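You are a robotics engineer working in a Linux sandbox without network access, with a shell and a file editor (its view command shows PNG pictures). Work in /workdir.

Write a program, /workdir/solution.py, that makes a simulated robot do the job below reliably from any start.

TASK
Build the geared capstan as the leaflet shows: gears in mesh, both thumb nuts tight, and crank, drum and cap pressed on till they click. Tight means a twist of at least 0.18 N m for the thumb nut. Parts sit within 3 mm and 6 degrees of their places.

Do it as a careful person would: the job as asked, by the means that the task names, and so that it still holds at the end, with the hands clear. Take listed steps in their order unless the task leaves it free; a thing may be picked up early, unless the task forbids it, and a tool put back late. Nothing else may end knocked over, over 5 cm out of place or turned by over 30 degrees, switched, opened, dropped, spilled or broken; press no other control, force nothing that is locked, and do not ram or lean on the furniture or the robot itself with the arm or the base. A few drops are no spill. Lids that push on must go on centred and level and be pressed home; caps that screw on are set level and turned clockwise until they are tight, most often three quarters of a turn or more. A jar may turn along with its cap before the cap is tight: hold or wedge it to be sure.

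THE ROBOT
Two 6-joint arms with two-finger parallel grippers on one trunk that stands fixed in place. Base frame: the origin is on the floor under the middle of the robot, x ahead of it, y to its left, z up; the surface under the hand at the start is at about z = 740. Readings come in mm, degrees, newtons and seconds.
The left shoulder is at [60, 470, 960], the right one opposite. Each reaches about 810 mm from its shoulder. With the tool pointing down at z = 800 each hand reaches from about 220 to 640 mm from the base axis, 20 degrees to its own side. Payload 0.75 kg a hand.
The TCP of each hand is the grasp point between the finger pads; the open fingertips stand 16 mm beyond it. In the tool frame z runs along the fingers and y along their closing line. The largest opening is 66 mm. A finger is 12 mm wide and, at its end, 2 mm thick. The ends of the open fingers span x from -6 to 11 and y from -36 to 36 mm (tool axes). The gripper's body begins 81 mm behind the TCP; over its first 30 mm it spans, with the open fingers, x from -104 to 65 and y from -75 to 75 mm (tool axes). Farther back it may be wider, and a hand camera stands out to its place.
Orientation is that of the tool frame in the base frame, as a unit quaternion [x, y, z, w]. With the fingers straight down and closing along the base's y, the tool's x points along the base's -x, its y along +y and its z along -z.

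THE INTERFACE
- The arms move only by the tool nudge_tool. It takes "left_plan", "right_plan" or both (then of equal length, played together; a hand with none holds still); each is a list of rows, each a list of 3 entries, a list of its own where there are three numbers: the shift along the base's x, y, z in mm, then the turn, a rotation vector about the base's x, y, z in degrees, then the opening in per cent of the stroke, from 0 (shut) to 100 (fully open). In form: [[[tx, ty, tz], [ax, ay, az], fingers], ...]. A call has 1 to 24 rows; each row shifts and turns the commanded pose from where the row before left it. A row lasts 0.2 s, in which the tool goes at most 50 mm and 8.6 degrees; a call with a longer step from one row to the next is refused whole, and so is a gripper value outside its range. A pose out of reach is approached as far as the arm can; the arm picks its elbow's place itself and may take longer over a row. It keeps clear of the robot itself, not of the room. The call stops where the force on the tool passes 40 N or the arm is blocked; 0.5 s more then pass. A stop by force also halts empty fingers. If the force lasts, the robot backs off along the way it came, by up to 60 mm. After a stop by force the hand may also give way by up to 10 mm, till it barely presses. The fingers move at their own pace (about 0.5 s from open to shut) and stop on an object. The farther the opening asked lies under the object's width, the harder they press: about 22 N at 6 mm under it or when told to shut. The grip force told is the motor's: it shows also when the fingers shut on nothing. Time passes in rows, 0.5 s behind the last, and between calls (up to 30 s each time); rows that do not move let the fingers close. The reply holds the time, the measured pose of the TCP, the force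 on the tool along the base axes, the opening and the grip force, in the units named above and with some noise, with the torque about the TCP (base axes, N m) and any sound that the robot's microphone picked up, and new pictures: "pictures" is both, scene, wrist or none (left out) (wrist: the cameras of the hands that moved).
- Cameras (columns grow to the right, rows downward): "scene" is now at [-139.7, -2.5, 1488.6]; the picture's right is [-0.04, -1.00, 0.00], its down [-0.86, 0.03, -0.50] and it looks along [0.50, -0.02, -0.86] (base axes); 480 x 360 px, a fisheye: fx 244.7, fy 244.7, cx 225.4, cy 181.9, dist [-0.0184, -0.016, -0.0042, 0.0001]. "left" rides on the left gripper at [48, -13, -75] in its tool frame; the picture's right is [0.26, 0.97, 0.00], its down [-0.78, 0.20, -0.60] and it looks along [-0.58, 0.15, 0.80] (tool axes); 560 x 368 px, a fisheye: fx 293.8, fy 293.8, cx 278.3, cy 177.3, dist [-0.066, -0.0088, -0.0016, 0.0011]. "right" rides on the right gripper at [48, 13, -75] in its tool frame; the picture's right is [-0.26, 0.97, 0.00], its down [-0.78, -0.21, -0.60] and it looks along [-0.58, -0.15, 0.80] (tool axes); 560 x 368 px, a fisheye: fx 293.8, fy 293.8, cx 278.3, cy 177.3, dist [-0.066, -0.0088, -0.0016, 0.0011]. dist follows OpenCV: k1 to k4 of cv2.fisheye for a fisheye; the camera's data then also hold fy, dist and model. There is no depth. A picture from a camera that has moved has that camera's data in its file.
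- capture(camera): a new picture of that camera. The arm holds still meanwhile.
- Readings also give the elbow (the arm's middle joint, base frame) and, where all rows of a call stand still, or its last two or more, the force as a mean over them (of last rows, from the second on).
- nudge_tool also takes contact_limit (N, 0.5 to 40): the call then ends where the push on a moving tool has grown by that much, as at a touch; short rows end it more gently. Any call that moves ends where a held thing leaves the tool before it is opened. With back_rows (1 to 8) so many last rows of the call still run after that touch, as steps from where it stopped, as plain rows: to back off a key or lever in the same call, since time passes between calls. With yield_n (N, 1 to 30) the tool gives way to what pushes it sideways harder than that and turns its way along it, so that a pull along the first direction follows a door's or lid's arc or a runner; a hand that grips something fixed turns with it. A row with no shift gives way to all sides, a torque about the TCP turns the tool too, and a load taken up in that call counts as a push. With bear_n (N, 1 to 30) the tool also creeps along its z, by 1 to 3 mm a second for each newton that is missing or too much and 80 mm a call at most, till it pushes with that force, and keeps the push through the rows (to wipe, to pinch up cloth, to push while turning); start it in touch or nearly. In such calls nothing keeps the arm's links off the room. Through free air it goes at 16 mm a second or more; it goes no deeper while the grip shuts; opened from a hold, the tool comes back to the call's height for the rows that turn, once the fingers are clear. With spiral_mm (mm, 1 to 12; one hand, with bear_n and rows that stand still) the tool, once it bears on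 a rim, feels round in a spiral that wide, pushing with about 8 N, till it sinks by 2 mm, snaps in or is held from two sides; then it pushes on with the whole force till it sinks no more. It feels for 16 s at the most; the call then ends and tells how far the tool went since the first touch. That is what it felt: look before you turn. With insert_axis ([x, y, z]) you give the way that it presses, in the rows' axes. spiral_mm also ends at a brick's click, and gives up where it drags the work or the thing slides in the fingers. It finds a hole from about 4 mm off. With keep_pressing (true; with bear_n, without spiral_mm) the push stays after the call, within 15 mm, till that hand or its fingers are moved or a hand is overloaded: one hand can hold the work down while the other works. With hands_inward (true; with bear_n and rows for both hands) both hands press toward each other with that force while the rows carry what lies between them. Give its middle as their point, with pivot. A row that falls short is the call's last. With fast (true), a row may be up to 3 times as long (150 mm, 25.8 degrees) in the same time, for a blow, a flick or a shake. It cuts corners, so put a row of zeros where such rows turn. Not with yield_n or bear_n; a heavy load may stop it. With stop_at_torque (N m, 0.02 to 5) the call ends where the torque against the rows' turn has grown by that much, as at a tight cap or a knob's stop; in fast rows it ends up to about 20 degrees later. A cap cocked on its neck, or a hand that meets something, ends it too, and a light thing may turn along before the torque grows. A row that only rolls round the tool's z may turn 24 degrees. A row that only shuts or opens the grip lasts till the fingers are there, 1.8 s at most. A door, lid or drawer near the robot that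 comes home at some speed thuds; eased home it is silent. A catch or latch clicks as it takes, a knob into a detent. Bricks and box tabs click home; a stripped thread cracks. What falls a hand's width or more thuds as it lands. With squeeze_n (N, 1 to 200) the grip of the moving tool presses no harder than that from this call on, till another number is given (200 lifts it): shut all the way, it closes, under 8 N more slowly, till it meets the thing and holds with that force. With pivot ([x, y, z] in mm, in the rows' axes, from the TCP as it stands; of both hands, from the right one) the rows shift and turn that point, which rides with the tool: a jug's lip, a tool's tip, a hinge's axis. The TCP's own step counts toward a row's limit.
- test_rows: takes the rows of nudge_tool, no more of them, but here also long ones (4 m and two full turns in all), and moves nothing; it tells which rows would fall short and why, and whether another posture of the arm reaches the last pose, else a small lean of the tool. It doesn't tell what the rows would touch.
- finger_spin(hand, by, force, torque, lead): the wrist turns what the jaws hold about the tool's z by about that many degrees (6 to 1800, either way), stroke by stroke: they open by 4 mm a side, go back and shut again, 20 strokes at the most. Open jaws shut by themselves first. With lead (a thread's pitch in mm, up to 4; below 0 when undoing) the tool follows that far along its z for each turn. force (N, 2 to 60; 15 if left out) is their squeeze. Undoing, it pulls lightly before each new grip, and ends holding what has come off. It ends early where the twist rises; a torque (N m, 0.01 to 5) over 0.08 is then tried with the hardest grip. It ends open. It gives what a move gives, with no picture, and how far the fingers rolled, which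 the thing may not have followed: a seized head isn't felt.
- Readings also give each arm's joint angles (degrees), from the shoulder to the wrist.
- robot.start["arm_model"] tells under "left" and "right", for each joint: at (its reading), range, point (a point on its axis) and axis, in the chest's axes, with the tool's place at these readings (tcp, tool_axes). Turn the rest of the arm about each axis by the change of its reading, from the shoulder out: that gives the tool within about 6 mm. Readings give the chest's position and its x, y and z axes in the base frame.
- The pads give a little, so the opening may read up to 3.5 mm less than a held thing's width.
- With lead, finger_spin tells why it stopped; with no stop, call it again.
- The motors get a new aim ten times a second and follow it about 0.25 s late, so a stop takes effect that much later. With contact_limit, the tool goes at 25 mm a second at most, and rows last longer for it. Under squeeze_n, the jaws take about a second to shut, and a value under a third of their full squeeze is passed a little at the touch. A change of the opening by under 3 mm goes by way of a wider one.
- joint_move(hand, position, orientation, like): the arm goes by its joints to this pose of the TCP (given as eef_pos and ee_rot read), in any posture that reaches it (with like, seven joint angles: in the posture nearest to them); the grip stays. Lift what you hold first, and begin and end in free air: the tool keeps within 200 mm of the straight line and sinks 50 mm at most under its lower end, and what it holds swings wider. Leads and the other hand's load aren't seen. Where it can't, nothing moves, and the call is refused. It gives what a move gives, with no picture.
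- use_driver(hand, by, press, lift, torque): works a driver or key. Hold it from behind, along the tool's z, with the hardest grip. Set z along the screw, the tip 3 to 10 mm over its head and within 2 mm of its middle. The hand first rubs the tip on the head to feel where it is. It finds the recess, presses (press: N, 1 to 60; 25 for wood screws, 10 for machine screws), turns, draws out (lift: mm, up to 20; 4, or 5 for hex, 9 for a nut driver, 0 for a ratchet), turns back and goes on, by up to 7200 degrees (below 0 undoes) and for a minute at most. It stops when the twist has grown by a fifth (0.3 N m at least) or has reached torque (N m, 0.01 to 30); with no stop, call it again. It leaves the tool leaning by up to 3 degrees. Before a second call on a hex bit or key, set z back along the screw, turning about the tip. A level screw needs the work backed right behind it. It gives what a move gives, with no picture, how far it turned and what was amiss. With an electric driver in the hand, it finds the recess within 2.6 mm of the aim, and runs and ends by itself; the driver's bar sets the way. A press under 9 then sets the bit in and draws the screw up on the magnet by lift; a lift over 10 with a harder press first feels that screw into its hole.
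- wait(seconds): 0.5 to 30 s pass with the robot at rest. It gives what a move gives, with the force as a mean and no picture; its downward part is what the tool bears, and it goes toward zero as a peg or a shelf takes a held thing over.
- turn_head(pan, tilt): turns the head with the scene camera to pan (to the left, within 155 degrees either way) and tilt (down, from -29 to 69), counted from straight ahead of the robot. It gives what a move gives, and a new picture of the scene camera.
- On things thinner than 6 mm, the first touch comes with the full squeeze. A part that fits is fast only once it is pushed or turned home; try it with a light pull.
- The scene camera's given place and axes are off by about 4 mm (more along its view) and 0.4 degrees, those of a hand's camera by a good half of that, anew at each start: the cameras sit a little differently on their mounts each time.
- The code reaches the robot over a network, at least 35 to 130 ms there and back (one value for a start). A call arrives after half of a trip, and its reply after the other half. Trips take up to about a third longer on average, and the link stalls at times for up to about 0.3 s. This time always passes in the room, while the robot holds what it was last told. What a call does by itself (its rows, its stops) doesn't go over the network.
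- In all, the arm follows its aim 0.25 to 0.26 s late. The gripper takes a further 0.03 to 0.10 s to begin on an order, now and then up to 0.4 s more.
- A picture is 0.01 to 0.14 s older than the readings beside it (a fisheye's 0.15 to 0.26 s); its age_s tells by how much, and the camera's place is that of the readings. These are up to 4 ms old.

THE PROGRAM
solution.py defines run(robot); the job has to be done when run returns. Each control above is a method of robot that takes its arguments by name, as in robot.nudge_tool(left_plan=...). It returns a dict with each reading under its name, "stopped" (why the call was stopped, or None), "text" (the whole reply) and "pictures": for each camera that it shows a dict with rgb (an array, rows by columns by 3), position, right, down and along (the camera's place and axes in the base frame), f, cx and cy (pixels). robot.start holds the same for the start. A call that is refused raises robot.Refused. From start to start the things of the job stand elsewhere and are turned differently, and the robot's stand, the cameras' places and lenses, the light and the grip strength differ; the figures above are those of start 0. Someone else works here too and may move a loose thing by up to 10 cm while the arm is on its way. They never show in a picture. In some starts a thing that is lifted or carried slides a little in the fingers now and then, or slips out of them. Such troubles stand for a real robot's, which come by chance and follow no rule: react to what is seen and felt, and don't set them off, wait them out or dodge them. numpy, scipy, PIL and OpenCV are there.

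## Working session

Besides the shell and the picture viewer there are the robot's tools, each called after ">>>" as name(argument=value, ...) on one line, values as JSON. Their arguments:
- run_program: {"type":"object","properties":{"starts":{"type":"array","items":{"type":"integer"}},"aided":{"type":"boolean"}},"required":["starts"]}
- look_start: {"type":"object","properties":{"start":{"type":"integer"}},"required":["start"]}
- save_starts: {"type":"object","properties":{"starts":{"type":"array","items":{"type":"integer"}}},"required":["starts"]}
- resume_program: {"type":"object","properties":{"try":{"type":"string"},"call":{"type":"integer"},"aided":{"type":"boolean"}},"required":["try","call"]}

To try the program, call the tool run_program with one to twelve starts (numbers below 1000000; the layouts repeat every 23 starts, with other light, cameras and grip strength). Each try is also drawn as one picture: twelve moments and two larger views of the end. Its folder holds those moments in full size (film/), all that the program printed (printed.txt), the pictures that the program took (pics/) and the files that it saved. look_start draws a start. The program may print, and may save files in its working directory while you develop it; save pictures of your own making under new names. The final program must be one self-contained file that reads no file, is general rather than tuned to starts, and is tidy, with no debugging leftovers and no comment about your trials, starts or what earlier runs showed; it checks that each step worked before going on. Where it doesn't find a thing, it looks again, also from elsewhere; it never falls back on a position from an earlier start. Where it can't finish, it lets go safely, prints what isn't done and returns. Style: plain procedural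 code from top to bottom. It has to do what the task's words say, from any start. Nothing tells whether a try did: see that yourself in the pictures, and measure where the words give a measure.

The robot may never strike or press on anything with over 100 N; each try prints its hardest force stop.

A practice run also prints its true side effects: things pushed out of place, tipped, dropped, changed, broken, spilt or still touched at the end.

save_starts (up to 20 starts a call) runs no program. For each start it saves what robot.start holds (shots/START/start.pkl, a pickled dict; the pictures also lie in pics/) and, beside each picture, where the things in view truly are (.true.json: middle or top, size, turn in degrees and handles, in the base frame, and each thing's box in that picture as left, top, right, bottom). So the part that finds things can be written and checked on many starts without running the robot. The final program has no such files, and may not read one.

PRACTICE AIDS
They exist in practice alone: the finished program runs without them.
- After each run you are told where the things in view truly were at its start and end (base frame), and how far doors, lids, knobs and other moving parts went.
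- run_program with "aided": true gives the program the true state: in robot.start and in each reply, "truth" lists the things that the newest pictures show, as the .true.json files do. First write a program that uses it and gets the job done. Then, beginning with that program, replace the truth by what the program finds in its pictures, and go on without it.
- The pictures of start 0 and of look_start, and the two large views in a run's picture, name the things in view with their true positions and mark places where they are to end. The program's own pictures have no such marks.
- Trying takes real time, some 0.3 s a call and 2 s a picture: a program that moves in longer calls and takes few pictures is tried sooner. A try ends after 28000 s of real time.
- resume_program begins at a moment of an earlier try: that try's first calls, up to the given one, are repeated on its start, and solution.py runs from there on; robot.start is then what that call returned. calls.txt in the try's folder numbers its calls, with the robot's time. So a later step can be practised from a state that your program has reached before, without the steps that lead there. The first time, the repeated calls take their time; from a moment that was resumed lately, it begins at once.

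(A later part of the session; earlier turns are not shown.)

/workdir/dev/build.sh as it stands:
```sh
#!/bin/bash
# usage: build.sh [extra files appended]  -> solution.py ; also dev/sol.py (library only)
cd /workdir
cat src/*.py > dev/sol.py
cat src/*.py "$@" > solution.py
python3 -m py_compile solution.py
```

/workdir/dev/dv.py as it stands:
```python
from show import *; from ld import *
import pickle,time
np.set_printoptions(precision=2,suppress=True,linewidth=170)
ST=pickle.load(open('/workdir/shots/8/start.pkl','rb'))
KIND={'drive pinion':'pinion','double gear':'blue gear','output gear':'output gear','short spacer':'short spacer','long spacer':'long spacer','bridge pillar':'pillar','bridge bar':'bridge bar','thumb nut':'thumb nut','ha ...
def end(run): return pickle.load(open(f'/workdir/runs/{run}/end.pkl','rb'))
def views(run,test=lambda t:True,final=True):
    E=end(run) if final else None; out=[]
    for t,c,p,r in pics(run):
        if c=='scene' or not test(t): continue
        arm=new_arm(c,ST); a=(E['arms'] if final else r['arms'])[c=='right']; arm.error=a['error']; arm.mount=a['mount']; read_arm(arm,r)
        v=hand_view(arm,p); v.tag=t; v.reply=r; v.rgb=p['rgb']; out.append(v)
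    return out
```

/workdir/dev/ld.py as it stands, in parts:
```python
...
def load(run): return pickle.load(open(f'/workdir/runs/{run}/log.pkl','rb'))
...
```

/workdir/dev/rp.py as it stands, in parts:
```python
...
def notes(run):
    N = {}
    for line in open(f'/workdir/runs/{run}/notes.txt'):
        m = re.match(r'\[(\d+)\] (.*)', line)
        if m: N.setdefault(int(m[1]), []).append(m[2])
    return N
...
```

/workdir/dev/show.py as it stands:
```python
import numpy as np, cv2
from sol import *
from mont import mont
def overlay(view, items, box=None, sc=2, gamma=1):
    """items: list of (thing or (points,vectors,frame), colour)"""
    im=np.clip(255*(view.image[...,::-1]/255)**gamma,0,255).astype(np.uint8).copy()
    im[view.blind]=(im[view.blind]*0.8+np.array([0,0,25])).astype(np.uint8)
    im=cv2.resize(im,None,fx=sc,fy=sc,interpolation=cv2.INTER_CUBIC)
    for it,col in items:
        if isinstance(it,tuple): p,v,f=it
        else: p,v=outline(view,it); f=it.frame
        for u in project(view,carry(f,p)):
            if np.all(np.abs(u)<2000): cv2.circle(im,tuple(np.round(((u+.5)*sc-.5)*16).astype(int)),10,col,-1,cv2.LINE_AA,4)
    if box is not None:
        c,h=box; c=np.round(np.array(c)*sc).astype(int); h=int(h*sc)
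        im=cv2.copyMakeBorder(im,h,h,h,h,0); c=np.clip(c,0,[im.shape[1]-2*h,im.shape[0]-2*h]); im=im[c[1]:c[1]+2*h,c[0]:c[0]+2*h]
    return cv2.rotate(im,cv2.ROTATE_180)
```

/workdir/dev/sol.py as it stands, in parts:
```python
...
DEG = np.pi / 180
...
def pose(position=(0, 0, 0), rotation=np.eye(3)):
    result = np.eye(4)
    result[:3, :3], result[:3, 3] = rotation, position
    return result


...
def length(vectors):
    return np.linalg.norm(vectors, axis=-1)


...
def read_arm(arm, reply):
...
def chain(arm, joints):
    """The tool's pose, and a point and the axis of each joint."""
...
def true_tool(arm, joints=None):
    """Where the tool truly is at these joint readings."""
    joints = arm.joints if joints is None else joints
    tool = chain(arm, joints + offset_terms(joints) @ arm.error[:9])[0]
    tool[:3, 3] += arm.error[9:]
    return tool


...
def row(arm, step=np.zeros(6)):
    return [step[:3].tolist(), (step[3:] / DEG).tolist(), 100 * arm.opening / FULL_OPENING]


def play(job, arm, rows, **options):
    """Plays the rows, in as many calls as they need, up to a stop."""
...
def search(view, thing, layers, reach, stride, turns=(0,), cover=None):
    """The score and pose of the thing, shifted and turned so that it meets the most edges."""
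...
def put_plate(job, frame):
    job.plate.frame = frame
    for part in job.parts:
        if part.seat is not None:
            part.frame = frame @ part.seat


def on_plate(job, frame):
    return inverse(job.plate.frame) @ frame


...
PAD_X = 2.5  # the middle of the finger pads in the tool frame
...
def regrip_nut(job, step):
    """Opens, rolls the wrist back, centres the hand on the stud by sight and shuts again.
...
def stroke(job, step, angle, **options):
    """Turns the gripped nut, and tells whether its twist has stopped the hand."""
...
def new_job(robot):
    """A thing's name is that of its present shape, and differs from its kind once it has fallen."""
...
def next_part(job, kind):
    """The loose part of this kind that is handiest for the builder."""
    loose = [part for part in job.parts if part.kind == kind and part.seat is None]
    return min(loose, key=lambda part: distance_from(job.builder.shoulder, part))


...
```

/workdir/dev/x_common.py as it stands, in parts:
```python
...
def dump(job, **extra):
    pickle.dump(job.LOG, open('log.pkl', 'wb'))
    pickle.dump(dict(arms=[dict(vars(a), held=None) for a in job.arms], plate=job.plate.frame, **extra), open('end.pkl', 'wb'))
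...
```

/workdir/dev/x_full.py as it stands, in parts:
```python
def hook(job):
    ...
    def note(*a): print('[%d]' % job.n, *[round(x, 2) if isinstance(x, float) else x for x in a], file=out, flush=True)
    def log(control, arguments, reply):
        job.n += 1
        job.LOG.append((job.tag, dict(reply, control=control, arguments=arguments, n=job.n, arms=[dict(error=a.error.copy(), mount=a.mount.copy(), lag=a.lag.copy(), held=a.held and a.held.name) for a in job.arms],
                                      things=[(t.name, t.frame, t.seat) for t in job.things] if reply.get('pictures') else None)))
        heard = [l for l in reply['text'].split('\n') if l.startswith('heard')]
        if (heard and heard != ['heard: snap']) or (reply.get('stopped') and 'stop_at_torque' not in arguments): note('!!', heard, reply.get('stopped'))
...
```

```bash
cd /workdir/dev; wc notes.txt; head -c 3000 notes.txt; echo; cat nips.py; cat x_tq.py
```

```text
0 0 0 notes.txt

from dv import *
import re, sys, glob, os
for pat in sys.argv[1:]:
  for d in sorted(glob.glob('/workdir/runs/' + pat)):
    run = os.path.basename(d); L = {r['n']: (t, r) for t, r in load(run)}; out = []; last = None
    for line in open(d + '/notes.txt'):
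        m = re.match(r'\[(\d+)\] stroke (\S+) (\S+)', line)
        if m:
            n = int(m[1]); t, r = L[n]; y = re.search(r'\[\((\S+),', line); y = float(y[1]) if y else np.nan
            if float(m[2]) > 2090:
                out.append('%s%.0f/%.0f%s M%.2f' % ('| ' if last[0] <= 2090 else '', float(m[3]), (last[1] - y + 20) % 360 - 20, '*%.2f' % r['arguments']['stop_at_torque'] if r['stopped'] else '', r['left_moment'][2])); g = r['left_grip_force']
            last = float(m[2]), y
    if out: print(run, 'grip', g, '  '.join(out))
def screw_down(job, step):
    arm, nut = job.builder, job.builder.held
    slide_down(job, step, step.seat + THREAD); check_over_plate(job)
    job.note("nut on", held_foot(job, step), tilt_of(nut.frame) / DEG)
    arm.held, nut.seat = None, pose((0, step.y, step.seat + THREAD / 2))
    stroke(job, step, 60 * DEG, tips=2, stop_at_torque=0.17)
    while step.turned < FULL_THREAD - 200 * DEG:
        regrip_nut(job, step); stroke(job, step, 184 * DEG)
    set_opening(job, arm, 0, squeeze_n=10)
    for _ in range(12):
        regrip_nut(job, step)
        if stroke(job, step, np.clip(FULL_THREAD - step.turned, 40 * DEG, 184 * DEG), stop_at_torque=0.03) and step.turned > FULL_THREAD - 60 * DEG: break
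    for G in (10, 16, 22, 200):
        set_opening(job, arm, 0, squeeze_n=G); job.note('G', G)
        for k in range(2):
            regrip_nut(job, step); job.note('TH plain', job.LOG[-1][1]['left_grip_force']); stroke(job, step, 20 * DEG)
        th = 0.008 * min(G, 33)
        for k in range(8):
            regrip_nut(job, step); job.note('TH', th)
            th = max(th + (0.04 if k < 3 else 0.02) * (1 if stroke(job, step, 24 * DEG, stop_at_torque=th) else -1), 0.02)
```

```bash
cd /workdir/dev; python3 - <<'E'
import pickle,glob,numpy as np,re
for d in sorted(glob.glob('../runs/035_*')+glob.glob('../runs/033_*')):
    try: L=pickle.load(open(d+'/log.pkl','rb'))
    except Exception as e: print(d,e); continue
    s=[];
    for tag,r in L:
        if tag=='thumb nut' and 'stop_at_torque' in r['arguments']:
            s.append((r['left_grip_force'],r['left_moment'][2],bool(r['stopped']),len(r['arguments']['left_plan'])))
    if not s: continue
    s=np.array(s,float)
    free=s[(s[:,3]>20)&(s[:,2]==0)]; t=s[(s[:,3]<5)]
    print(d[8:], 'grip %.1f'%np.median(s[:,0]), 'free %.2f'%free[:,1].mean(), 'tight strokes',len(t),'stops',int(t[:,2].sum()), 'unstopped M', t[t[:,2]==0][:,1].round(2).tolist()[:8])
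E
```

```text
033_start460 grip 32.8 free 0.13 tight strokes 2 stops 2 unstopped M []
033_start461 grip 25.8 free 0.11 tight strokes 5 stops 4 unstopped M [0.19]
033_start462 grip 33.0 free 0.12 tight strokes 2 stops 2 unstopped M []
033_start463 grip 21.9 free 0.10 tight strokes 11 stops 4 unstopped M [0.27, 0.24, 0.22, 0.14, 0.16, 0.19, 0.18]
033_start464 grip 32.9 free 0.12 tight strokes 6 stops 5 unstopped M [0.13]
033_start465 grip 32.8 free 0.14 tight strokes 2 stops 2 unstopped M []
033_start466 grip 33.0 free 0.14 tight strokes 1 stops 1 unstopped M []
033_start467 grip 28.9 free 0.12 tight strokes 4 stops 4 unstopped M []
033_start468 grip 32.9 free 0.12 tight strokes 3 stops 3 unstopped M []
033_start469 grip 32.9 free 0.12 tight strokes 1 stops 1 unstopped M []
033_start470 grip 30.9 free 0.14 tight strokes 2 stops 2 unstopped M []
033_start471 grip 20.9 free nan tight strokes 0 stops 0 unstopped M []
035_start463 grip 21.9 free 0.11 tight strokes 6 stops 4 unstopped M [0.27, 0.32]
035_start472 grip 29.9 free 0.13 tight strokes 3 stops 3 unstopped M []
035_start473 grip 20.8 free 0.11 tight strokes 10 stops 5 unstopped M [0.3, 0.17, 0.24, 0.23, 0.27]
035_start474 grip 33.1 free 0.11 tight strokes 2 stops 2 unstopped M []
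035_start475 grip 32.9 free 0.14 tight strokes 3 stops 3 unstopped M []
035_start476 grip 23.8 free 0.14 tight strokes 6 stops 4 unstopped M [0.29, 0.19]
035_start477 grip 33.0 free 0.12 tight strokes 2 stops 2 unstopped M []
035_start478 grip 23.0 free 0.11 tight strokes 3 stops 3 unstopped M []
035_start479 grip 19.8 free 0.15 tight strokes 25 stops 6 unstopped M [0.44, 0.35, 0.3, 0.26, 0.24, 0.3, 0.2, 0.29]
035_start480 grip 32.8 free 0.13 tight strokes 5 stops 4 unstopped M [0.34]
035_start481 grip 33.0 free 0.15 tight strokes 3 stops 3 unstopped M []
035_start482 grip 33.0 free 0.15 tight strokes 6 stops 5 unstopped M [0.17]<stdin>:12: RuntimeWarning: Mean of empty slice.
numpy/_core/_methods.py:144: RuntimeWarning: invalid value encountered in scalar divide
  ret = ret.dtype.type(ret / rcount)
```

```bash
cd /workdir/dev; ls ../runs | tr '\n' ' ' | cut -c1-3000; echo; grep -l "TH plain" ../runs/*/notes.txt; python3 nips.py '035_*' '033_*' | cut -c1-420
```

```text
002_start1 004_start0 005_start9 006_start10 006_start13 006_start8 007_start9 008_start6 009_start0 009_start6 010_start2 010_start9 011_start2 011_start9 012_start0 013_start0 014_start0 015_start0 016_start0 017_start0 018_start0 019_start0 020_start0 021_start0 022_start23 022_start24 022_start25 022_start26 022_start27 022_start28 022_start29 022_start30 022_start31 022_start32 022_start33 022_start34 023_start24 023_start26 023_start29 023_start34 024_start24 025_start24 026_start121 026_start126 026_start136 026_start26 027_start26 028_start119 028_start126 028_start129 028_start140 029_start143 029_start145 029_start146 029_start147 029_start148 029_start157 030_start230 030_start231 030_start242 030_start243 030_start245 030_start246 030_start247 030_start248 030_start250 030_start252 031_start242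 031_start243 031_start246 032_start231 032_start242 032_start243 032_start246 033_start460 033_start461 033_start462 033_start463 033_start464 033_start465 033_start466 033_start467 033_start468 033_start469 033_start470 033_start471 034_start463 034_start471 035_start463 035_start472 035_start473 035_start474 035_start475 035_start476 035_start477 035_start478 035_start479 035_start480 035_start481 035_start482 

../runs/027_start26/notes.txt
035_start463 grip 21.9 | 119/116 M0.22  24/18 M0.27  23/1 M0.32  24/1*0.14 M0.00  5/0*0.14 M-0.21  16/0 M0.15  15/2 M0.26  | 119/115 M0.22  19/16*0.14 M-0.23  18/0*0.14 M-0.24  16/1 M0.27  16/0 M0.25
035_start472 grip 30.1 | 107/109*0.14 M-0.21  23/2*0.14 M-0.24  15/0 M0.31  15/0 M0.39  | 118/119 M0.32  11/11*0.14 M-0.23  12/0*0.14 M-0.20  15/0 M0.48  15/1 M0.50
035_start473 grip 20.3 | 124/120 M0.19  25/16 M0.30  5/2*0.14 M-0.17  24/5 M0.17  7/1*0.14 M-0.12  5/0*0.14 M-0.15  15/0 M0.26  16/1 M0.28  | 118/112 M0.22  25/13 M0.24  25/0 M0.23  24/1 M0.27  16/0*0.14 M-0.14  16/0*0.14 M-0.14  16/0 M0.32  15/1 M0.28
035_start474 grip 32.8 | 114/101*0.14 M-0.29  2/3*0.14 M-0.20  16/4 M0.43  15/0 M0.41  | 99/101*0.14 M-0.32  10/1*0.14 M-0.36  16/4 M0.33  15/0 M0.41
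035_start475 grip 33.1 | 124/118*0.14 M0.01  6/2*0.14 M-0.39  15/3 M0.51  15/1 M0.45  | 121/116 M0.31  10/7*0.14 M-0.31  12/1*0.14 M-0.27  15/1 M0.50  15/1 M0.43
035_start476 grip 23.9 | 127/122 M0.10  23/14 M0.29  24/5 M0.19  4/4*0.14 M-0.36  10/2*0.14 M-0.13  15/0 M0.39  15/1 M0.41  | 123/116 M0.30  11/6*0.14 M-0.23  10/0*0.14 M-0.28  15/2 M0.43  15/0 M0.34
035_start477 grip 32.4 | 104/98*0.14 M-0.34  6/-1*0.14 M-0.46  15/0 M0.45  15/0 M0.37  | 106/102*0.14 M-0.30  2/4*0.14 M-0.33  15/3 M0.25  15/6 M0.44
035_start478 grip 22.8 | 119/114*0.14 M-0.31  4/3*0.14 M-0.28  16/2 M0.29  15/0 M0.27  | 120/115 M0.28  8/6*0.14 M-0.17  10/0*0.14 M-0.15  15/1 M0.35  15/0 M0.36
035_start479 grip 20.1 | 123/120 M0.22  19/12*0.14 M-0.25  23/0 M0.44  21/0*0.14 M-0.23  23/1*0.14 M-0.11  16/0 M0.19  16/0 M0.20  | 124/120 M0.21  24/16 M0.35  24/1 M0.30  23/0 M0.26  23/1 M0.24  23/0 M0.30  24/0 M0.20  24/0 M0.29  24/1 M0.25  24/0 M0.23  24/0 M0.32  24/0 M0.26  24/0 M0.23  24/0 M0.28  24/1 M0.27  24/0 M0.23  23/0 M0.27  24/0 M0.25  4/0*0.14 M-0.17  24/1 M0.17  3/0*0.14 M-0.11  2/0*0.14 M-0.16  15/0
035_start480 grip 33.1 | 124/115 M0.30  4/2*0.14 M-0.34  8/1*0.14 M-0.26  16/5 M0.51  16/0 M0.36  | 123/122 M0.19  24/11 M0.34  6/8*0.14 M-0.15  5/3*0.14 M-0.35  15/1 M0.46  14/0 M0.51
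035_start481 grip 33.1 | 95/97*0.14 M-0.31  9/10*0.14 M-0.39  15/0 M0.55  15/1 M0.49  | 118/108 M0.45  3/5*0.14 M-0.35  6/4*0.14 M-0.43  15/0 M0.45  14/0 M0.48
035_start482 grip 33.4 | 125/116 M0.48  10/6*0.14 M-0.37  14/0*0.14 M-0.29  15/0 M0.44  16/1 M0.43  | 123/119 M0.15  24/17*0.14 M-0.09  24/7 M0.17  2/1*0.14 M-0.32  4/1*0.14 M-0.33  15/3 M0.47  15/0 M0.44
033_start460 grip 32.3 | 118/102*0.14 M-0.28  2/4*0.14 M-0.32  15/2 M0.40  15/1 M0.48  | 103/100*0.14 M-0.29  22/5*0.14 M-0.28  16/1 M0.20  16/0 M0.15
033_start461 grip 25.8 | 129/114 M0.33  14/4*0.14 M-0.22  17/2*0.14 M-0.23  16/0 M0.27  16/0 M0.31  | 119/116 M0.13  24/22 M0.19  6/9*0.14 M-0.22  4/1*0.14 M-0.23  15/2 M0.32  15/0 M0.38
033_start462 grip 33.0 | 113/105*0.14 M-0.31  3/6*0.14 M-0.33  15/2 M0.38  15/1 M0.36  | 105/104*0.14 M-0.26  18/3*0.14 M-0.40  16/0 M0.20  16/0 M0.21
033_start463 grip 21.7 | 124/121 M0.19  24/15 M0.27  24/3 M0.24  24/4 M0.22  24/0 M0.14  24/0 M0.16  3/1*0.14 M-0.29  24/0 M0.19  6/0*0.14 M-0.15  24/0 M0.18  7/0*0.14 M-0.15  4/0*0.14 M-0.25  16/1 M0.22  16/0 M0.22
033_start464 grip 33.0 | 118/112*0.14 M-0.22  4/5*0.14 M-0.35  15/4 M0.46  16/0 M0.47  | 120/118 M0.15  22/19*0.14 M-0.30  24/5 M0.13  3/4*0.14 M-0.30  4/1*0.14 M-0.25  6/0*0.14 M-0.24  15/0 M0.37  15/0 M0.36
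033_start465 grip 32.7 | 96/91*0.14 M-0.28  5/0*0.14 M-0.30  15/4 M0.38  15/5 M0.30  | 108/106*0.14 M-0.36  2/1*0.14 M-0.35  15/2 M0.30  15/2 M0.43
033_start466 grip 31.3 | 93/86*0.14 M-0.25  11/6*0.14 M-0.34  16/2 M0.45  15/1 M0.37  | 106/105*0.14 M-0.31  15/1*0.14 M-0.30  16/0 M0.44  15/0 M0.32
033_start467 grip 29.1 | 123/114 M0.33  10/7*0.14 M-0.22  12/0*0.14 M-0.15  16/1 M0.44  15/0 M0.42  | 123/118 M0.33  11/7*0.14 M-0.21  13/1*0.14 M-0.25  15/1 M0.41  15/0 M0.43
033_start468 grip 32.9 | 120/102 M0.32  7/7*0.14 M-0.38  11/0*0.14 M-0.25  15/0 M0.46  15/1 M0.50  | 114/117*0.14 M-0.24  4/6*0.14 M-0.14  16/5 M0.39  15/0 M0.42
033_start469 grip 32.8 | 91/95*0.14 M-0.29  10/8*0.14 M-0.29  15/1 M0.50  15/0 M0.47  | 112/103*0.14 M-0.26  4/7*0.14 M-0.22  15/8 M0.50  15/0 M0.57
033_start470 grip 30.7 | 102/96*0.14 M-0.29  12/0*0.14 M-0.33  15/0 M0.35  15/1 M0.41  | 101/104*0.14 M-0.24  13/4*0.14 M-0.25  16/1 M0.39  15/1 M0.44
```

```bash
cd /workdir/dev; grep "TH\|stroke\| G " ../runs/027_start26/notes.txt | cut -c1-200 | sed 's/stopped in row/STOP/; s/(left hand): the torque grew by the amount//' | awk '{printf "%s\n", $0}' | sed 's/\[[^]]*\] 2[45]\.[0-9] \[[^]]*\]//' | tail -90
```

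```text
[655] stroke 1714.0 183.46 [-0.03, 0.13, 0.14]   [(-102.0, 803.0)]
[665] stroke 1897.81 183.81 [0.0, -0.09, 0.1]   [(77.0, 803.0)]
[673] stroke 2081.11 183.29 [0.13, 0.0, 0.1]   [(-105.0, 802.0)]
[682] stroke 2159.75 78.64 [0.05, 0.09, 0.16]   [(-174.0, 802.0)]
[691] stroke 2199.3 39.55 [0.06, 0.13, 0.12]   [(162.0, 802.0)]
[698] stroke 2204.72 5.42 [0.01, 0.14, -0.14]  STOP 3   [(161.0, 802.0)]
[699] G 10
[708] TH plain 8.7
[709] stroke 2224.8 20.08 [-0.03, 0.01, 0.16]   [(155.0, 802.0)]
[715] TH plain 8.7
[716] stroke 2245.02 20.22 [-0.05, -0.12, 0.23]   [(154.0, 802.0)]
[721] TH 0.08
[722] stroke 2269.07 24.04 [0.06, -0.03, 0.23]   [(151.0, 802.0)]
[726] TH 0.04
[727] stroke 2293.07 24.0 [0.22, 0.09, 0.19]   [(151.0, 802.0)]
[731] TH 0.02
[732] stroke 2317.32 24.25 [-0.01, -0.06, 0.16]   [(150.0, 802.0)]
[741] TH 0.02
[742] stroke 2319.75 2.43 [0.13, 0.15, -0.17]  STOP 3   [(149.0, 802.0)]
[748] TH 0.04
[749] stroke 2343.78 24.03 [0.1, -0.02, 0.13]   [(149.0, 802.0)]
[754] TH 0.02
[755] stroke 2367.93 24.15 [0.03, -0.05, 0.13]   [(147.0, 802.0)]
[762] TH 0.02
[763] stroke 2369.56 1.63 [0.06, 0.08, -0.14]  STOP 3   [(145.0, 802.0)]
[769] TH 0.04
[770] stroke 2378.46 8.91 [0.11, 0.14, -0.14]  STOP 3   [(144.0, 802.0)]
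[771] G 16
[777] TH plain 14.1
[778] stroke 2397.91 19.45 [-0.08, -0.02, 0.22]   [(141.0, 802.0)]
[787] TH plain 15.9
[788] stroke 2416.76 18.85 [-0.05, 0.09, 0.33]   [(139.0, 802.0)]
[794] TH 0.13
[795] stroke 2440.35 23.59 [0.04, -0.08, 0.18]   [(138.0, 802.0)]
[801] TH 0.09
[802] stroke 2450.24 9.88 [0.06, 0.13, -0.18]  STOP 3   [(138.0, 802.0)]
[811] TH 0.13
[812] stroke 2458.8 8.56 [-0.03, 0.04, -0.18]  STOP 3   [(138.0, 802.0)]
[817] TH 0.17
[818] stroke 2482.38 23.59 [-0.03, 0.04, 0.21]   [(137.0, 802.0)]
[825] TH 0.15
[826] stroke 2506.17 23.79 [-0.12, -0.02, 0.22]   [(137.0, 802.0)]
[835] TH 0.13
[836] stroke 2514.32 8.15 [0.12, 0.18, -0.22]  STOP 3   [(137.0, 802.0)]
[842] TH 0.15
[843] stroke 2537.77 23.45 [-0.14, -0.12, 0.26]   [(136.0, 802.0)]
[849] TH 0.13
[850] stroke 2552.65 14.88 [-0.04, -0.13, -0.22]  STOP 3   [(136.0, 802.0)]
[851] G 22
[860] TH plain 19.7
[861] stroke 2572.46 19.81 [0.07, -0.05, 0.31]   [(136.0, 802.0)]
[868] TH plain 18.8
[869] stroke 2592.17 19.71 [0.13, 0.06, 0.31]   [(136.0, 802.0)]
[878] TH 0.18
[879] stroke 2616.22 24.04 [-0.09, -0.02, 0.17]   [(135.0, 802.0)]
[886] TH 0.14
[887] stroke 2640.35 24.13 [0.16, 0.03, 0.28]   [(135.0, 802.0)]
[894] TH 0.1
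[895] stroke 2651.18 10.84 [0.05, 0.13, -0.18]  STOP 3   [(135.0, 802.0)]
[904] TH 0.14
[905] stroke 2664.14 12.96 [0.09, 0.13, -0.12]  STOP 4   [(135.0, 802.0)]
[909] TH 0.16
[910] stroke 2681.61 17.47 [0.06, 0.12, -0.16]  STOP 3   [(134.0, 802.0)]
[919] TH 0.18
[920] stroke 2705.16 23.55 [0.05, 0.17, 0.3]   [(132.0, 802.0)]
[925] TH 0.16
[926] stroke 2729.19 24.03 [-0.01, -0.12, 0.26]   [(132.0, 802.0)]
[931] TH 0.14
[932] stroke 2746.78 17.59 [0.06, 0.11, -0.15]  STOP 3   [(132.0, 802.0)]
[933] G 200
[939] TH plain 33.3
[940] stroke 2765.97 19.19 [-0.13, -0.1, 0.48]   [(129.0, 802.0)]
[948] TH plain 33.1
[949] stroke 2785.2 19.23 [0.1, 0.07, 0.54]   [(128.0, 802.0)]
[955] TH 0.26
[956] stroke 2807.14 21.95 [0.06, 0.16, -0.18]  STOP 4   [(126.0, 802.0)]
[965] TH 0.3
[966] stroke 2830.44 23.3 [0.24, 0.24, -0.02]  STOP 4   [(124.0, 802.0)]
[973] TH 0.34
[974] stroke 2853.69 23.25 [0.05, 0.06, 0.53]   [(124.0, 802.0)]
[980] TH 0.3
[981] stroke 2877.28 23.59 [0.06, 0.0, 0.47]   [(123.0, 802.0)]
[990] TH 0.28
[991] stroke 2900.88 23.6 [0.04, 0.14, 0.55]   [(122.0, 802.0)]
[995] TH 0.26
[996] stroke 2924.49 23.61 [0.15, 0.19, -0.15]  STOP 4   [(122.0, 802.0)]
[1005] TH 0.28
[1006] stroke 2947.9 23.41 [0.1, 0.0, 0.42]   [(121.0, 802.0)]
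[1013] TH 0.26
[1014] stroke 2971.3 23.4 [-0.04, -0.11, 0.39]   [(120.0, 802.0)]
```

```bash
cd /workdir/dev; cat dv.py; cat > tight.py <<'E'
from dv import *
import re, sys, glob, os
rows=[]
for pat in sys.argv[1:]:
  for d in sorted(glob.glob('/workdir/runs/' + pat)):
    run = os.path.basename(d)
    if not os.path.exists(d+'/notes.txt'): continue
    txt=open(d+'/notes.txt').read()
    if 'stroke' not in txt: continue
    L = {r['n']: (t, r) for t, r in load(run)}
    for sec in txt.split('===== thumb nut')[1:]:
        sec=sec.split('=====')[0]
        m=re.search(r'\[(\d+)\] nut on', sec)
        if not m: continue
        n=int(m[1]); r=L[n][1]; tcp=np.array(r['left_eef_pos'])
        def yaws(r):
            T=r.get('truth') or []
            nut=[t for t in T if t['name']=='thumb nut' and np.hypot(*(np.array(t['centre'][:2])-tcp[:2]))<45]
            bar=[t for t in T if t['name']=='bridge bar']
            return (nut[0]['yaw'] if nut else np.nan), (bar[0]['yaw'] if bar else np.nan)
        y0,b0=yaws(r)
        st=[int(k) for k in re.findall(r'\[(\d+)\] stroke', sec)]
        y1,b1=yaws(L[st[-1]][1]); g=np.median([L[k][1]['left_grip_force'] for k in st])
        tot=((y0-y1)-(b0-b1)+180)%360-180
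        rows.append((g,tot,run,len(st), b0-b1))
for r in sorted(rows): print('%.1f %5.1f %s %d %.1f'%r)
E
python3 tight.py '03[1235]_*' '029_*' '028_*'
```

```text
from show import *; from ld import *
import pickle,time
np.set_printoptions(precision=2,suppress=True,linewidth=170)
ST=pickle.load(open('/workdir/shots/8/start.pkl','rb'))
KIND={'drive pinion':'pinion','double gear':'blue gear','output gear':'output gear','short spacer':'short spacer','long spacer':'long spacer','bridge pillar':'pillar','bridge bar':'bridge bar','thumb nut':'thumb nut','hand crank':'crank','capstan drum':'drum','drum cap':'cap','capstan bedplate':'bedplate'}
def end(run): return pickle.load(open(f'/workdir/runs/{run}/end.pkl','rb'))
def views(run,test=lambda t:True,final=True):
    E=end(run) if final else None; out=[]
    for t,c,p,r in pics(run):
        if c=='scene' or not test(t): continue
        arm=new_arm(c,ST); a=(E['arms'] if final else r['arms'])[c=='right']; arm.error=a['error']; arm.mount=a['mount']; read_arm(arm,r)
        v=hand_view(arm,p); v.tag=t; v.reply=r; v.rgb=p['rgb']; out.append(v)
    return out
19.8  22.0 035_start479 19 0.0
19.9  22.0 035_start479 36 1.0
20.8  22.0 035_start473 20 -1.0
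20.9  23.0 035_start473 20 4.0
20.9  49.0 033_start471 1 0.0
21.9  24.0 033_start463 26 -2.0
21.9  19.0 035_start463 19 -1.0
22.0  22.0 035_start463 17 4.0
22.3  60.0 033_start463 1 0.0
22.9  21.0 035_start478 16 -1.0
23.0  21.0 035_start478 17 5.0
23.8  24.0 035_start476 19 -1.0
23.9  20.0 035_start476 17 4.0
23.9  23.0 029_start146 16 0.0
24.0  23.0 029_start146 16 2.0
25.7  22.0 033_start461 17 -1.0
25.8  24.0 033_start461 18 3.0
27.0  17.0 032_start231 16 2.0
27.0  22.0 032_start231 19 0.0
28.8  25.0 033_start467 17 -1.0
28.9  21.0 029_start147 16 2.0
28.9  21.0 033_start467 17 3.0
29.1  26.0 029_start147 18 -1.0
29.8  29.0 035_start472 17 4.0
30.0  27.0 035_start472 16 -1.0
30.9  23.0 033_start470 16 4.0
30.9  25.0 028_start126 16 -1.0
30.9  27.0 028_start126 17 4.0
31.0  22.0 033_start470 16 -2.0
31.8  27.0 032_start246 16 -1.0
31.9  22.0 032_start246 16 3.0
32.7  26.0 035_start480 17 0.0
32.8  23.0 033_start466 16 -1.0
32.8  25.0 033_start460 16 2.0
32.8  30.0 029_start145 16 0.0
32.8  30.0 033_start469 16 2.0
32.8  22.0 032_start243 16 2.0
32.8  25.0 028_start140 17 1.0
32.8  26.0 028_start140 17 1.0
32.8  27.0 033_start465 16 4.0
32.8  25.0 035_start475 16 -1.0
32.8  27.0 033_start468 16 4.0
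32.8  31.0 035_start480 18 4.0
32.9  22.0 033_start465 16 -2.0
32.9  23.0 032_start242 16 -2.0
32.9  23.0 035_start475 17 4.0
32.9  26.0 032_start243 23 -1.0
32.9  27.0 033_start462 16 -1.0
32.9  30.0 028_start119 16 3.0
32.9  30.0 033_start464 20 2.0
32.9  30.0 035_start474 16 -1.0
32.9  31.0 035_start477 16 3.0
32.9  32.0 029_start148 16 4.0
33.0  22.0 029_start143 16 0.0
33.0  28.0 033_start464 16 -2.0
33.0  23.0 032_start242 17 4.0
33.0  23.0 033_start462 16 4.0
33.0  23.0 035_start477 16 -1.0
33.0  26.0 028_start129 17 2.0
33.0  26.0 029_start143 16 2.0
33.0  26.0 029_start145 17 3.0
33.0  27.0 029_start157 17 3.0
33.0  27.0 033_start468 17 -1.0
33.0  27.0 035_start482 17 0.0
33.0  28.0 033_start466 16 3.0
33.0  28.0 033_start469 16 0.0
33.0  29.0 035_start482 19 4.0
33.0  30.0 033_start460 16 0.0
33.0  30.0 035_start481 17 5.0
33.0  31.0 035_start481 16 -1.0
33.0  27.0 029_start148 16 -1.0
33.0  28.0 028_start129 16 -1.0
33.1  24.0 035_start474 16 3.0
33.1  27.0 028_start119 16 0.0
33.1  27.0 029_start157 19 -1.0
```

```bash
cd /workdir; grep -l "finger_spin" dev/*.py runs/*/calls.txt; python3 - <<'E'
import pickle
L=pickle.load(open('runs/035_start479/log.pkl','rb'))
r=[r for t,r in L if r['n']==667][0]
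print([t for t in r['truth'] if t['name']=='thumb nut']); print(r['text'][:1500]); print(r.keys())
r=[r for t,r in L if r['n']==798][0]
print(r['text'][:700])
E
cat dev/res.sh; ls runs/035_start479 | head -50; python3 - <<'E'
import pickle,glob,numpy as np
for d in sorted(glob.glob('/workdir/runs/0[012]*')):
    try: L=pickle.load(open(d+'/log.pkl','rb'))
    except Exception as e: continue
    try: print(d[14:], round(max(r.get('left_grip_force',0) for t,r in L),1), end='; ')
    except Exception as e: pass
E
```

```text
dev/x_ins.py
runs/017_start0/calls.txt
runs/025_start24/calls.txt
[{'name': 'thumb nut', 'centre': [492.0, 209.0, 802.0], 'size': [26.0, 26.0, 14.0], 'yaw': -1.0, 'tilt': 0, 'foot_top_z': [795.0, 809.0]}, {'name': 'thumb nut', 'centre': [421.0, 22.0, 802.0], 'size': [26.0, 26.0, 14.0], 'yaw': -112.0, 'tilt': 0, 'foot_top_z': [795.0, 809.0]}]
clock: 1163.2
left_eef_pos: [422.5, 22.8, 818.1]
left_ee_rot: [-0.182, 0.983, -0.014, -0.016]
left_wrist_force: [-3.8, 4.0, 2.8]
left_moment: [0.15, 0.1, 0.35]
left_width: 24.6
left_grip_force: 20.2
left_joint angles: [50.1, 55.4, 0.0, 46.9, 2.5, 77.3, 70.4]
left_elbow: [240.2, 254.9, 1081.0]
right_eef_pos: [268.8, -436.0, 1034.7]
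right_ee_rot: [0.039, 0.998, 0.039, -0.012]
right_wrist_force: [-0.5, 0.0, -0.3]
right_moment: [-0.01, -0.02, 0.01]
right_width: 37.4
right_grip_force: 0.0
right_joint angles: [4.9, -27.4, 0.0, 121.3, 4.6, 87.1, 9.0]
right_elbow: [-25.1, -477.0, 1254.0]
left joints allow a turn about the tool's z of: [240.0, -100.0]
chest position: [-0.0, -0.1, 960.1]
chest axes: [[1.0, 0.0, 0.0], [0.0, 1.0, 0.0], [0.0, 0.0, 1.0]]
head pan, tilt: [8.0, 55.0]
dict_keys(['stopped', 'text', 'clock', 'left_eef_pos', 'left_ee_rot', 'left_wrist_force', 'left_moment', 'left_width', 'left_grip_force', 'left_joint angles', 'left_elbow', 'right_eef_pos', 'right_ee_rot', 'right_wrist_force', 'right_moment', 'right_width', 'right_grip_force', 'right_joint angles', 'right_elbow', "left joints allow a turn about the tool's z of", 'chest position', 'chest axes', 'head pan, tilt', 'truth', 'pictures', 'control', 'arguments', 'n', 'arms', 'things'])
clock: 1316.4
left_eef_pos: [422.8, 21.8, 818.4]
left_ee_rot: [-0.357, 0.934, -0.009, -0.015]
left_wrist_force: [-10.1, 11.7, -1.9]
left_moment: [-0.11, -0.16, -0.17]
left_width: 24.9
left_grip_force: 19.4
left_joint angles: [50.3, 55.7, 0.0, 46.3, 2.1, 77.6, 91.7]
left_elbow: [239.8, 253.1, 1080.1]
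right_eef_pos: [268.8, -436.0, 1034.7]
right_ee_rot: [0.039, 0.998, 0.039, -0.012]
right_wrist_force: [0.2, -0.3, -0.4]
right_moment: [-0.04, -0.01, 0.01]
right_width: 37.4
right_grip_force: 0.0
right_joint angles: [4.9, -27.4, 0.0, 121.3, 4.6, 87.1, 9.0]
right_elbow: [-25.1, -477.0, 1254.0]
left joints allow a turn about the tool's z of: [260.0, -80.0]
chest position: [0.1, -0.1, 960.1]
chest ax
#!/bin/bash
# usage: res.sh run call [LAST]
cd /workdir; dev/build.sh dev/x_common.py dev/x_full.py
echo "RESUME='/workdir/runs/$1/state_$2.pkl'; LAST=${3:-99}" >> solution.py
calls.txt
end.pkl
film
film.png
log.pkl
notes.txt
pics
printed.txt
solution.py
state_117.pkl
state_139.pkl
state_181.pkl
state_207.pkl
state_243.pkl
state_282.pkl
state_309.pkl
state_338.pkl
state_371.pkl
state_518.pkl
state_65.pkl
state_839.pkl
state_875.pkl
state_908.pkl
state_92.pkl
004_start0 0.1; 005_start9 23.6; 006_start10 22.1; 006_start13 26.1; 006_start8 25.9; 007_start9 30.4; 008_start6 0.3; 009_start0 0.2; 009_start6 0.2; 011_start2 0.3; 011_start9 0.2; 012_start0 22.7; 013_start0 22.4; 014_start0 22.4; 015_start0 22.8; 016_start0 22.5; 017_start0 23.1; 018_start0 22.6; 019_start0 23.1; 020_start0 22.8; 021_start0 22.8; 022_start23 0.3; 022_start24 0.2; 022_start25 0.2; 022_start26 0.2; 022_start27 0.3; 022_start28 0.2; 022_start29 0.2; 022_start30 0.2; 022_start31 0.2; 022_start32 0.2; 022_start33 0.2; 022_start34 0.2; 023_start24 25.0; 023_start26 33.6; 023_start29 33.8; 023_start34 26.0; 024_start24 24.7; 025_start24 24.6; 026_start121 25.8; 026_start126 32.0; 026_start136 33.7; 026_start26 33.9; 027_start26 33.7; 028_start119 33.7; 028_start126 31.9; 028_start129 33.9; 028_start140 33.8; 029_start143 33.7; 029_start145 33.8; 029_start146 24.9; 029_start147 29.8; 029_start148 33.7; 029_start157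 34.0; 
```

```bash
cd /workdir; grep -n "finger_spin" runs/017_start0/calls.txt runs/025_start24/calls.txt | cut -c1-200; python3 - <<'E'
import pickle
for run in ('017_start0','025_start24'):
    L=pickle.load(open(f'/workdir/runs/{run}/log.pkl','rb'))
    for t,r in L:
        if r.get('control')=='finger_spin':
            print(run, r['arguments'], [l for l in r['text'].split('\n') if not l.startswith(('left_e','right','chest','head','left_j','truth'))])
E
tail -40 runs/025_start24/notes.txt | cut -c1-200; tail -30 runs/025_start24/solution.py
```

```text
runs/017_start0/calls.txt:345:345 621.1 s finger_spin
runs/017_start0/calls.txt:386:386 717.2 s finger_spin
runs/025_start24/calls.txt:753:753 1276.2 s finger_spin
017_start0 {'hand': 'left', 'by': 1800, 'torque': 0.25, 'lead': 1} ['clock: 621.1', 'left_wrist_force: [0.7, 3.4, 4.2]', 'left_mean force: [2.23, 2.15, 5.38]', 'left_moment: [-0.06, -0.03, -0.02]', 'left_width: 65.3', 'left_grip_force: 0.0', 'fingers rolled: 93.0', 'strokes: 5']
017_start0 {'hand': 'left', 'by': 1800, 'torque': 0.25, 'lead': 1} ['clock: 717.2', 'left_wrist_force: [2.1, -1.7, 2.1]', 'left_moment: [-0.05, 0.11, 0.06]', 'left_width: 24.7', 'left_grip_force: 13.1', 'fingers rolled: 103.0', 'strokes: 5', 'stopped: the arm has no room for the strokes']
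025_start24 {'hand': 'left', 'by': 30, 'force': 25, 'torque': 0.25, 'lead': 1} ['clock: 1276.2', 'left_wrist_force: [7.1, -9.9, -3.2]', 'left_mean force: [7.82, -10.51, -3.38]', 'left_moment: [-0.04, -0.11, 0.08]', 'left_width: 38.4', 'left_grip_force: 0.1', 'fingers rolled: 30.0', 'strokes: 1']
[678] plate 0.96 554.78 [-0.73  0.35  0.09  0.09  0.13 -0.29]
[684] TH 0.2
[685] stroke 2387.42 3.73 [0.13, 0.1, -0.21] [9.7, -11.4, 3.0] 24.6 [ -1.58 -97.32  56.99] stopped in row 3 (left hand): the torque grew by the amount  [(123.0, 802.0)]
[688] plate 0.96 559.12 [-1.92  0.07 -0.04 -0.05  0.06 -1.  ]
[694] TH 0.22
[695] stroke 2391.63 4.21 [0.18, 0.13, -0.15] [10.0, -12.2, 4.3] 24.6 [  2.2  -98.3   60.93] stopped in row 3 (left hand): the torque grew by the amount  [(123.0, 802.0)]
[698] plate 0.95 549.23 [0.42 0.16 0.16 0.06 0.02 0.26]
[701] TH 0.24
[702] stroke 2398.06 6.43 [-0.13, 0.01, -0.19] [2.4, -1.9, 1.4] 25.0 [  0.47 -99.8   61.63] stopped in row 3 (left hand): the torque grew by the amount  [(123.0, 802.0)]
[705] plate 0.96 559.85 [ 0.04 -0.19  0.08  0.05  0.   -0.13]
[711] TH fast
[712] stroke 2421.42 23.36 [-0.2, -0.13, 0.15] [-11.2, 14.7, 0.7] 25.0 [  2.23 -98.5   61.46]  [(122.0, 802.0)]
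[715] plate 0.97 576.46 [-0.33  0.18 -0.37 -0.15 -0.16  0.03]
[718] TH fast
[719] stroke 2444.89 23.47 [-0.1, -0.06, 0.16] [-9.9, 13.4, -0.2] 25.0 [   0.51 -100.54   60.48]  [(122.0, 802.0)]
[722] plate 0.97 566.63 [ 0.15  0.02  0.45  0.02 -0.13  0.1 ]
[724] TH roll rows
[726] stroke 2445.43 0.54 [-0.09, -0.16, 0.17] [-10.6, 13.7, 3.2] 25.0 [ -0.57 -99.51  61.87]  [(122.0, 802.0)]
[729] plate 0.97 572.41 [-1.08  0.19 -0.24 -0.01  0.07 -0.76]
[731] TH roll rows
[733] stroke 2446.74 1.31 [-0.19, -0.11, 0.13] [-12.0, 17.3, 3.5] 25.0 [ -1.07 -98.63  61.85]  [(120.0, 802.0)]
[735] TH air 0.02
[736] stroke 2471.62 24.88 [0.06, 0.15, 0.09] [3.2, -3.5, 1.3] 49.9 [  2.25 -98.7   61.78]  [(120.0, 802.0)]
[737] TH air 0.03
[738] stroke 2496.69 25.07 [0.05, 0.11, 0.16] [4.6, -6.1, 2.2] 49.9 [   1.33 -100.43   60.89]  [(120.0, 802.0)]
[739] TH air 0.04
[740] stroke 2521.74 25.05 [-0.11, -0.03, 0.12] [-11.0, 13.9, 2.2] 49.9 [  0.72 -98.49  61.44]  [(120.0, 802.0)]
[741] TH air 0.06
[742] stroke 2546.47 24.73 [0.06, 0.11, 0.15] [-4.8, 6.4, 0.7] 49.9 [ -0.34 -98.65  61.14]  [(120.0, 802.0)]
[743] TH air 0.08
[744] stroke 2571.34 24.87 [-0.04, -0.12, 0.08] [-2.7, 3.2, 1.1] 49.9 [   0.62 -100.39   61.87]  [(120.0, 802.0)]
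[745] TH air 0.1
[746] stroke 2596.2 24.87 [0.03, 0.0, 0.08] [-1.7, 1.6, 1.2] 49.9 [  -0.04 -100.19   61.26]  [(120.0, 802.0)]
[749] plate 0.96 575.46 [-2.12  0.59  0.2   0.09 -0.03 -1.2 ]
[753] SPIN clock: 1276.2
left_eef_pos: [406.2, 34.0, 818.2]
left_ee_rot: [-0.106, 0.994, 0.014, -0.013]
left_wrist_force: [7.1, -9.9, -3.2]
left_mean force: [7.82, -10.51, -3.38]
left_moment: [-0.04, -0.11, 0.08 ['clock: 1276.2', 'fingers rolled: 30.0', 'strokes: 1'] [(2.0, 802.0), (119.0, 802.0)]
    except Trouble as e:
        job.note('TROUBLE', e); print(job.tag, e)
    finally: dump(job)
    try:
        free_hands(job)
        for arm in job.arms: park(job, arm)
        play(job, job.builder, [row(job.builder)], pictures='scene')
    finally: dump(job)
def run(robot):
    job = new_job(robot)
    vars(job).update(pickle.load(open('/workdir/runs/024_start24/state_470.pkl', 'rb')))
    for arm in job.arms: read_arm(arm, robot.start)
    hook(job); job.n = 618; arm = job.builder; arm.opening = 0; arm.lag = np.zeros(6)
    step = Record(name='thumb nut', y=-100 * job.crank_end, tip=69.5, seat=55, clicks=0, turned=2240 * DEG)
    nut = next_part(job, 'thumb nut'); nut.seat = pose((0, step.y, 55)); put_plate(job, job.plate.frame)
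    try:
        for th in (0.16, 0.18, 0.2, 0.22, 0.24, 0.26, 0.18, 0.2, 0.22, 0.24):
            regrip_nut(job, step); job.note('TH', th); stroke(job, step, 24 * DEG, stop_at_torque=th)
        for k in range(2):
            regrip_nut(job, step); job.note('TH fast'); stroke(job, step, 24 * DEG, fast=True)
        for k in range(2):
            regrip_nut(job, step); job.note('TH roll rows')
            r = play(job, arm, [row(arm, np.r_[0, 0, 0, true_tool(arm)[:3, 2] * 23 * DEG])] * 1); stroke(job, step, 0.1 * DEG)
        set_opening(job, arm, 50)
        for th in (0.02, 0.03, 0.04, 0.06, 0.08, 0.1):
            roll(job, step, -95 * DEG - arm.joints[5], fast=True); job.note('TH air', th); stroke(job, step, 24 * DEG, stop_at_torque=th)
        regrip_nut(job, step)
        r = call(job, 'finger_spin', hand='left', by=30, force=25, torque=0.25, lead=1); job.note('SPIN', r['text'][:200], [l for l in r['text'].split('\n') if not l.startswith(('left_', 'right_', 'chest', 'head'))], [(t['yaw'], t['centre'][2]) for t in r.get('truth') or [] if t['name'] == 'thumb nut'])
    except Trouble as e: job.note('TROUBLE', e)
    finally: dump(job)
```

```bash
cd /workdir; grep "TH\|stroke" runs/025_start24/notes.txt | head -22 | cut -c1-220| sed 's/stopped in row/STOP/; s/(left hand): the torque grew by the amount//'; grep -n "nut on" runs/027_start26/notes.txt; grep "stroke" runs/027_start26/notes.txt | head -3 | cut -c1-200; grep -n "stroke" runs/035_start479/notes.txt | sed -n 11,13p | cut -c1-100; grep -n "stroke" runs/035_start481/notes.txt | sed -n 11,14p | cut -c1-100
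```

```text
[627] TH 0.16
[628] stroke 2263.69 23.69 [0.04, 0.17, -0.06] [2.4, -2.8, -0.1] 24.3 [   1.51 -101.31   63.32] STOP 4   [(129.0, 802.0)]
[635] TH 0.18
[636] stroke 2266.17 2.48 [-0.05, -0.02, -0.23] [1.8, -2.7, 1.5] 25.0 [  0.54 -99.59  60.93] STOP 3   [(129.0, 802.0)]
[645] TH 0.2
[646] stroke 2289.76 23.59 [-0.13, -0.08, 0.28] [-4.4, 3.0, 4.0] 24.6 [   2.23 -100.11   62.43]  [(129.0, 802.0)]
[655] TH 0.22
[656] stroke 2313.52 23.76 [0.21, 0.16, 0.31] [-0.5, -0.6, 2.5] 24.6 [  2.51 -99.68  59.45]  [(128.0, 802.0)]
[662] TH 0.24
[663] stroke 2337.2 23.67 [0.02, 0.16, 0.26] [-5.1, 6.1, 0.1] 24.6 [   0.65 -100.34   60.53]  [(128.0, 802.0)]
[667] TH 0.26
[668] stroke 2360.49 23.29 [0.07, 0.0, 0.21] [-10.2, 12.1, 1.5] 24.6 [  -0.32 -100.45   60.59]  [(126.0, 802.0)]
[674] TH 0.18
[675] stroke 2383.69 23.2 [0.12, 0.1, 0.27] [-4.9, 6.5, 0.2] 24.6 [  1.82 -98.08  58.78]  [(124.0, 802.0)]
[684] TH 0.2
[685] stroke 2387.42 3.73 [0.13, 0.1, -0.21] [9.7, -11.4, 3.0] 24.6 [ -1.58 -97.32  56.99] STOP 3   [(123.0, 802.0)]
[694] TH 0.22
[695] stroke 2391.63 4.21 [0.18, 0.13, -0.15] [10.0, -12.2, 4.3] 24.6 [  2.2  -98.3   60.93] STOP 3   [(123.0, 802.0)]
[701] TH 0.24
[702] stroke 2398.06 6.43 [-0.13, 0.01, -0.19] [2.4, -1.9, 1.4] 25.0 [  0.47 -99.8   61.63] STOP 3   [(123.0, 802.0)]
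[711] TH fast
[712] stroke 2421.42 23.36 [-0.2, -0.13, 0.15] [-11.2, 14.7, 0.7] 25.0 [  2.23 -98.5   61.46]  [(122.0, 802.0)]
17:[590] nut on [-0.35 -0.29 60.41] 1.34
[591] stroke 59.34 59.34 [0.11, 0.16, 0.16] [13.6, -17.7, -2.8] 24.3 [ -1.91 -99.82  63.02]  [(102.0, 808.0)]
[597] stroke 243.18 183.85 [0.18, 0.26, 0.17] [14.6, -17.5, -2.9] 24.8 [  0.19 -98.2   66.19]  [(-82.0, 807.0)]
[607] stroke 426.84 183.66 [0.1, 0.09, 0.15] [9.7, -13.2, -1.9] 24.8 [ -0.81 -99.57  65.38]  [(94.0, 807.0)]
228:[457] stroke 1897.11 184.7 [0.15, 0.23, 0.11] [10.0, -5.6, -0.1] 24.4 [  0.64 102.47  62.5 ]  [(
230:[465] stroke 2081.42 184.31 [-0.06, -0.22, 0.15] [10.2, -6.4, -7.0] 24.4 [ -0.52 100.04  59.52] 
232:[473] stroke 2204.58 123.16 [0.09, 0.09, 0.22] [13.8, -7.1, -0.4] 24.6 [-0.15 99.89 59.91]  [(14
262:[516] stroke 1896.96 184.11 [0.01, 0.14, 0.13] [6.5, -3.4, 0.2] 25.0 [  1.21 101.66  61.06]  [(-
264:[524] stroke 2079.78 182.82 [0.15, 0.32, 0.16] [10.7, -5.3, -1.2] 25.0 [-0.62 99.28 60.58]  [(94
266:[529] stroke 2174.4 94.62 [0.08, -0.16, -0.31] [-3.1, 1.9, 0.6] 24.6 [-0.07 99.84 60.12] stopped
268:[537] stroke 2182.99 8.59 [-0.11, -0.09, -0.39] [-2.5, 2.3, 0.6] 24.3 [  0.4  100.47  61.28] sto
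```

```bash
cd /workdir/dev; cat > x_curve.py <<'E'
def prep(robot, run, state, at):
    job = new_job(robot)
    vars(job).update(pickle.load(open(f'/workdir/runs/{run}/state_{state}.pkl', 'rb')))
    r = [r for t, r in pickle.load(open(f'/workdir/runs/{run}/log.pkl', 'rb')) if r['n'] <= at and r['things']][-1]
    for arm in job.arms: read_arm(arm, robot.start)
    hook(job); job.n = at; arm = job.builder; arm.opening = 0; arm.lag = np.zeros(6)
    put_plate(job, r['things'][0][1])
    y = np.sign(on_plate(job, true_tool(arm))[1, 3]) * 100
    step = Record(name='thumb nut', y=y, tip=69.5, seat=55, turned=2080 * DEG, pad=PAD_X)
    nut = next_part(job, 'thumb nut'); nut.seat = pose((0, step.y, 55)); nut.name = 'thumb nut'; put_plate(job, job.plate.frame)
    return job, step
def angle(job, r):
    T = r.get('truth') or []; tcp = true_tool(job.builder)[:2, 3]
    nut = [t for t in T if t['name'] == 'thumb nut' and length(t['centre'][:2] - tcp) < 30]
    bar = [t for t in T if t['name'] == 'bridge bar']
    return (nut[0]['yaw'] if nut else np.nan), (bar[0]['yaw'] if bar else np.nan)
def creep(job, deg, rows, what, **kw):
    arm = job.builder
    z = chain(arm, arm.joints)[0][:3, 2]
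    r = play(job, arm, [row(arm, np.r_[0, 0, 0, z * deg / rows * DEG])] * rows, pictures='wrist', **kw)
    job.note('C', what, float(arm.joints[5] / DEG), *angle(job, r), r['left_moment'][2], arm.width, r['left_grip_force'], bool(r['stopped']))
    return r
def run(robot):
    job, step = prep(robot, '035_start481', 355, 524); arm = job.builder
    try:
        regrip_nut(job, step); stroke(job, step, 45 * DEG)
        regrip_nut(job, step)
        for k in range(36): creep(job, 2, 2, 'up')
        for k in range(24): creep(job, -2, 2, 'down')
        for th in (0.02, 0.04, 0.07, 0.1, 0.13, 0.16, 0.19, 0.22, 0.25, 0.28):
            regrip_nut(job, step)
            for k in range(4):
                if creep(job, 9.6, 24, 'th%.2f' % th, stop_at_torque=th)['stopped']: break
    except Trouble as e: job.note('TROUBLE', e)
    finally: dump(job)
E
./build.sh dev/x_common.py dev/x_full.py dev/x_curve.py; grep "nut on\b" ../runs/035_start481/notes.txt | grep -v edge; grep stroke ../runs/035_start481/notes.txt | head -1 | cut -c1-200
```

```text
[450] nut on [ 0.13  0.26 60.54] 1.63
[655] nut on [-0.01 -0.55 60.2 ] 1.23
[451] stroke 56.9 56.9 [-0.15, 0.01, 0.1] [13.0, -6.3, -5.0] 24.6 [  1.37 100.94  61.85]  [(-44.0, 808.0)]
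```

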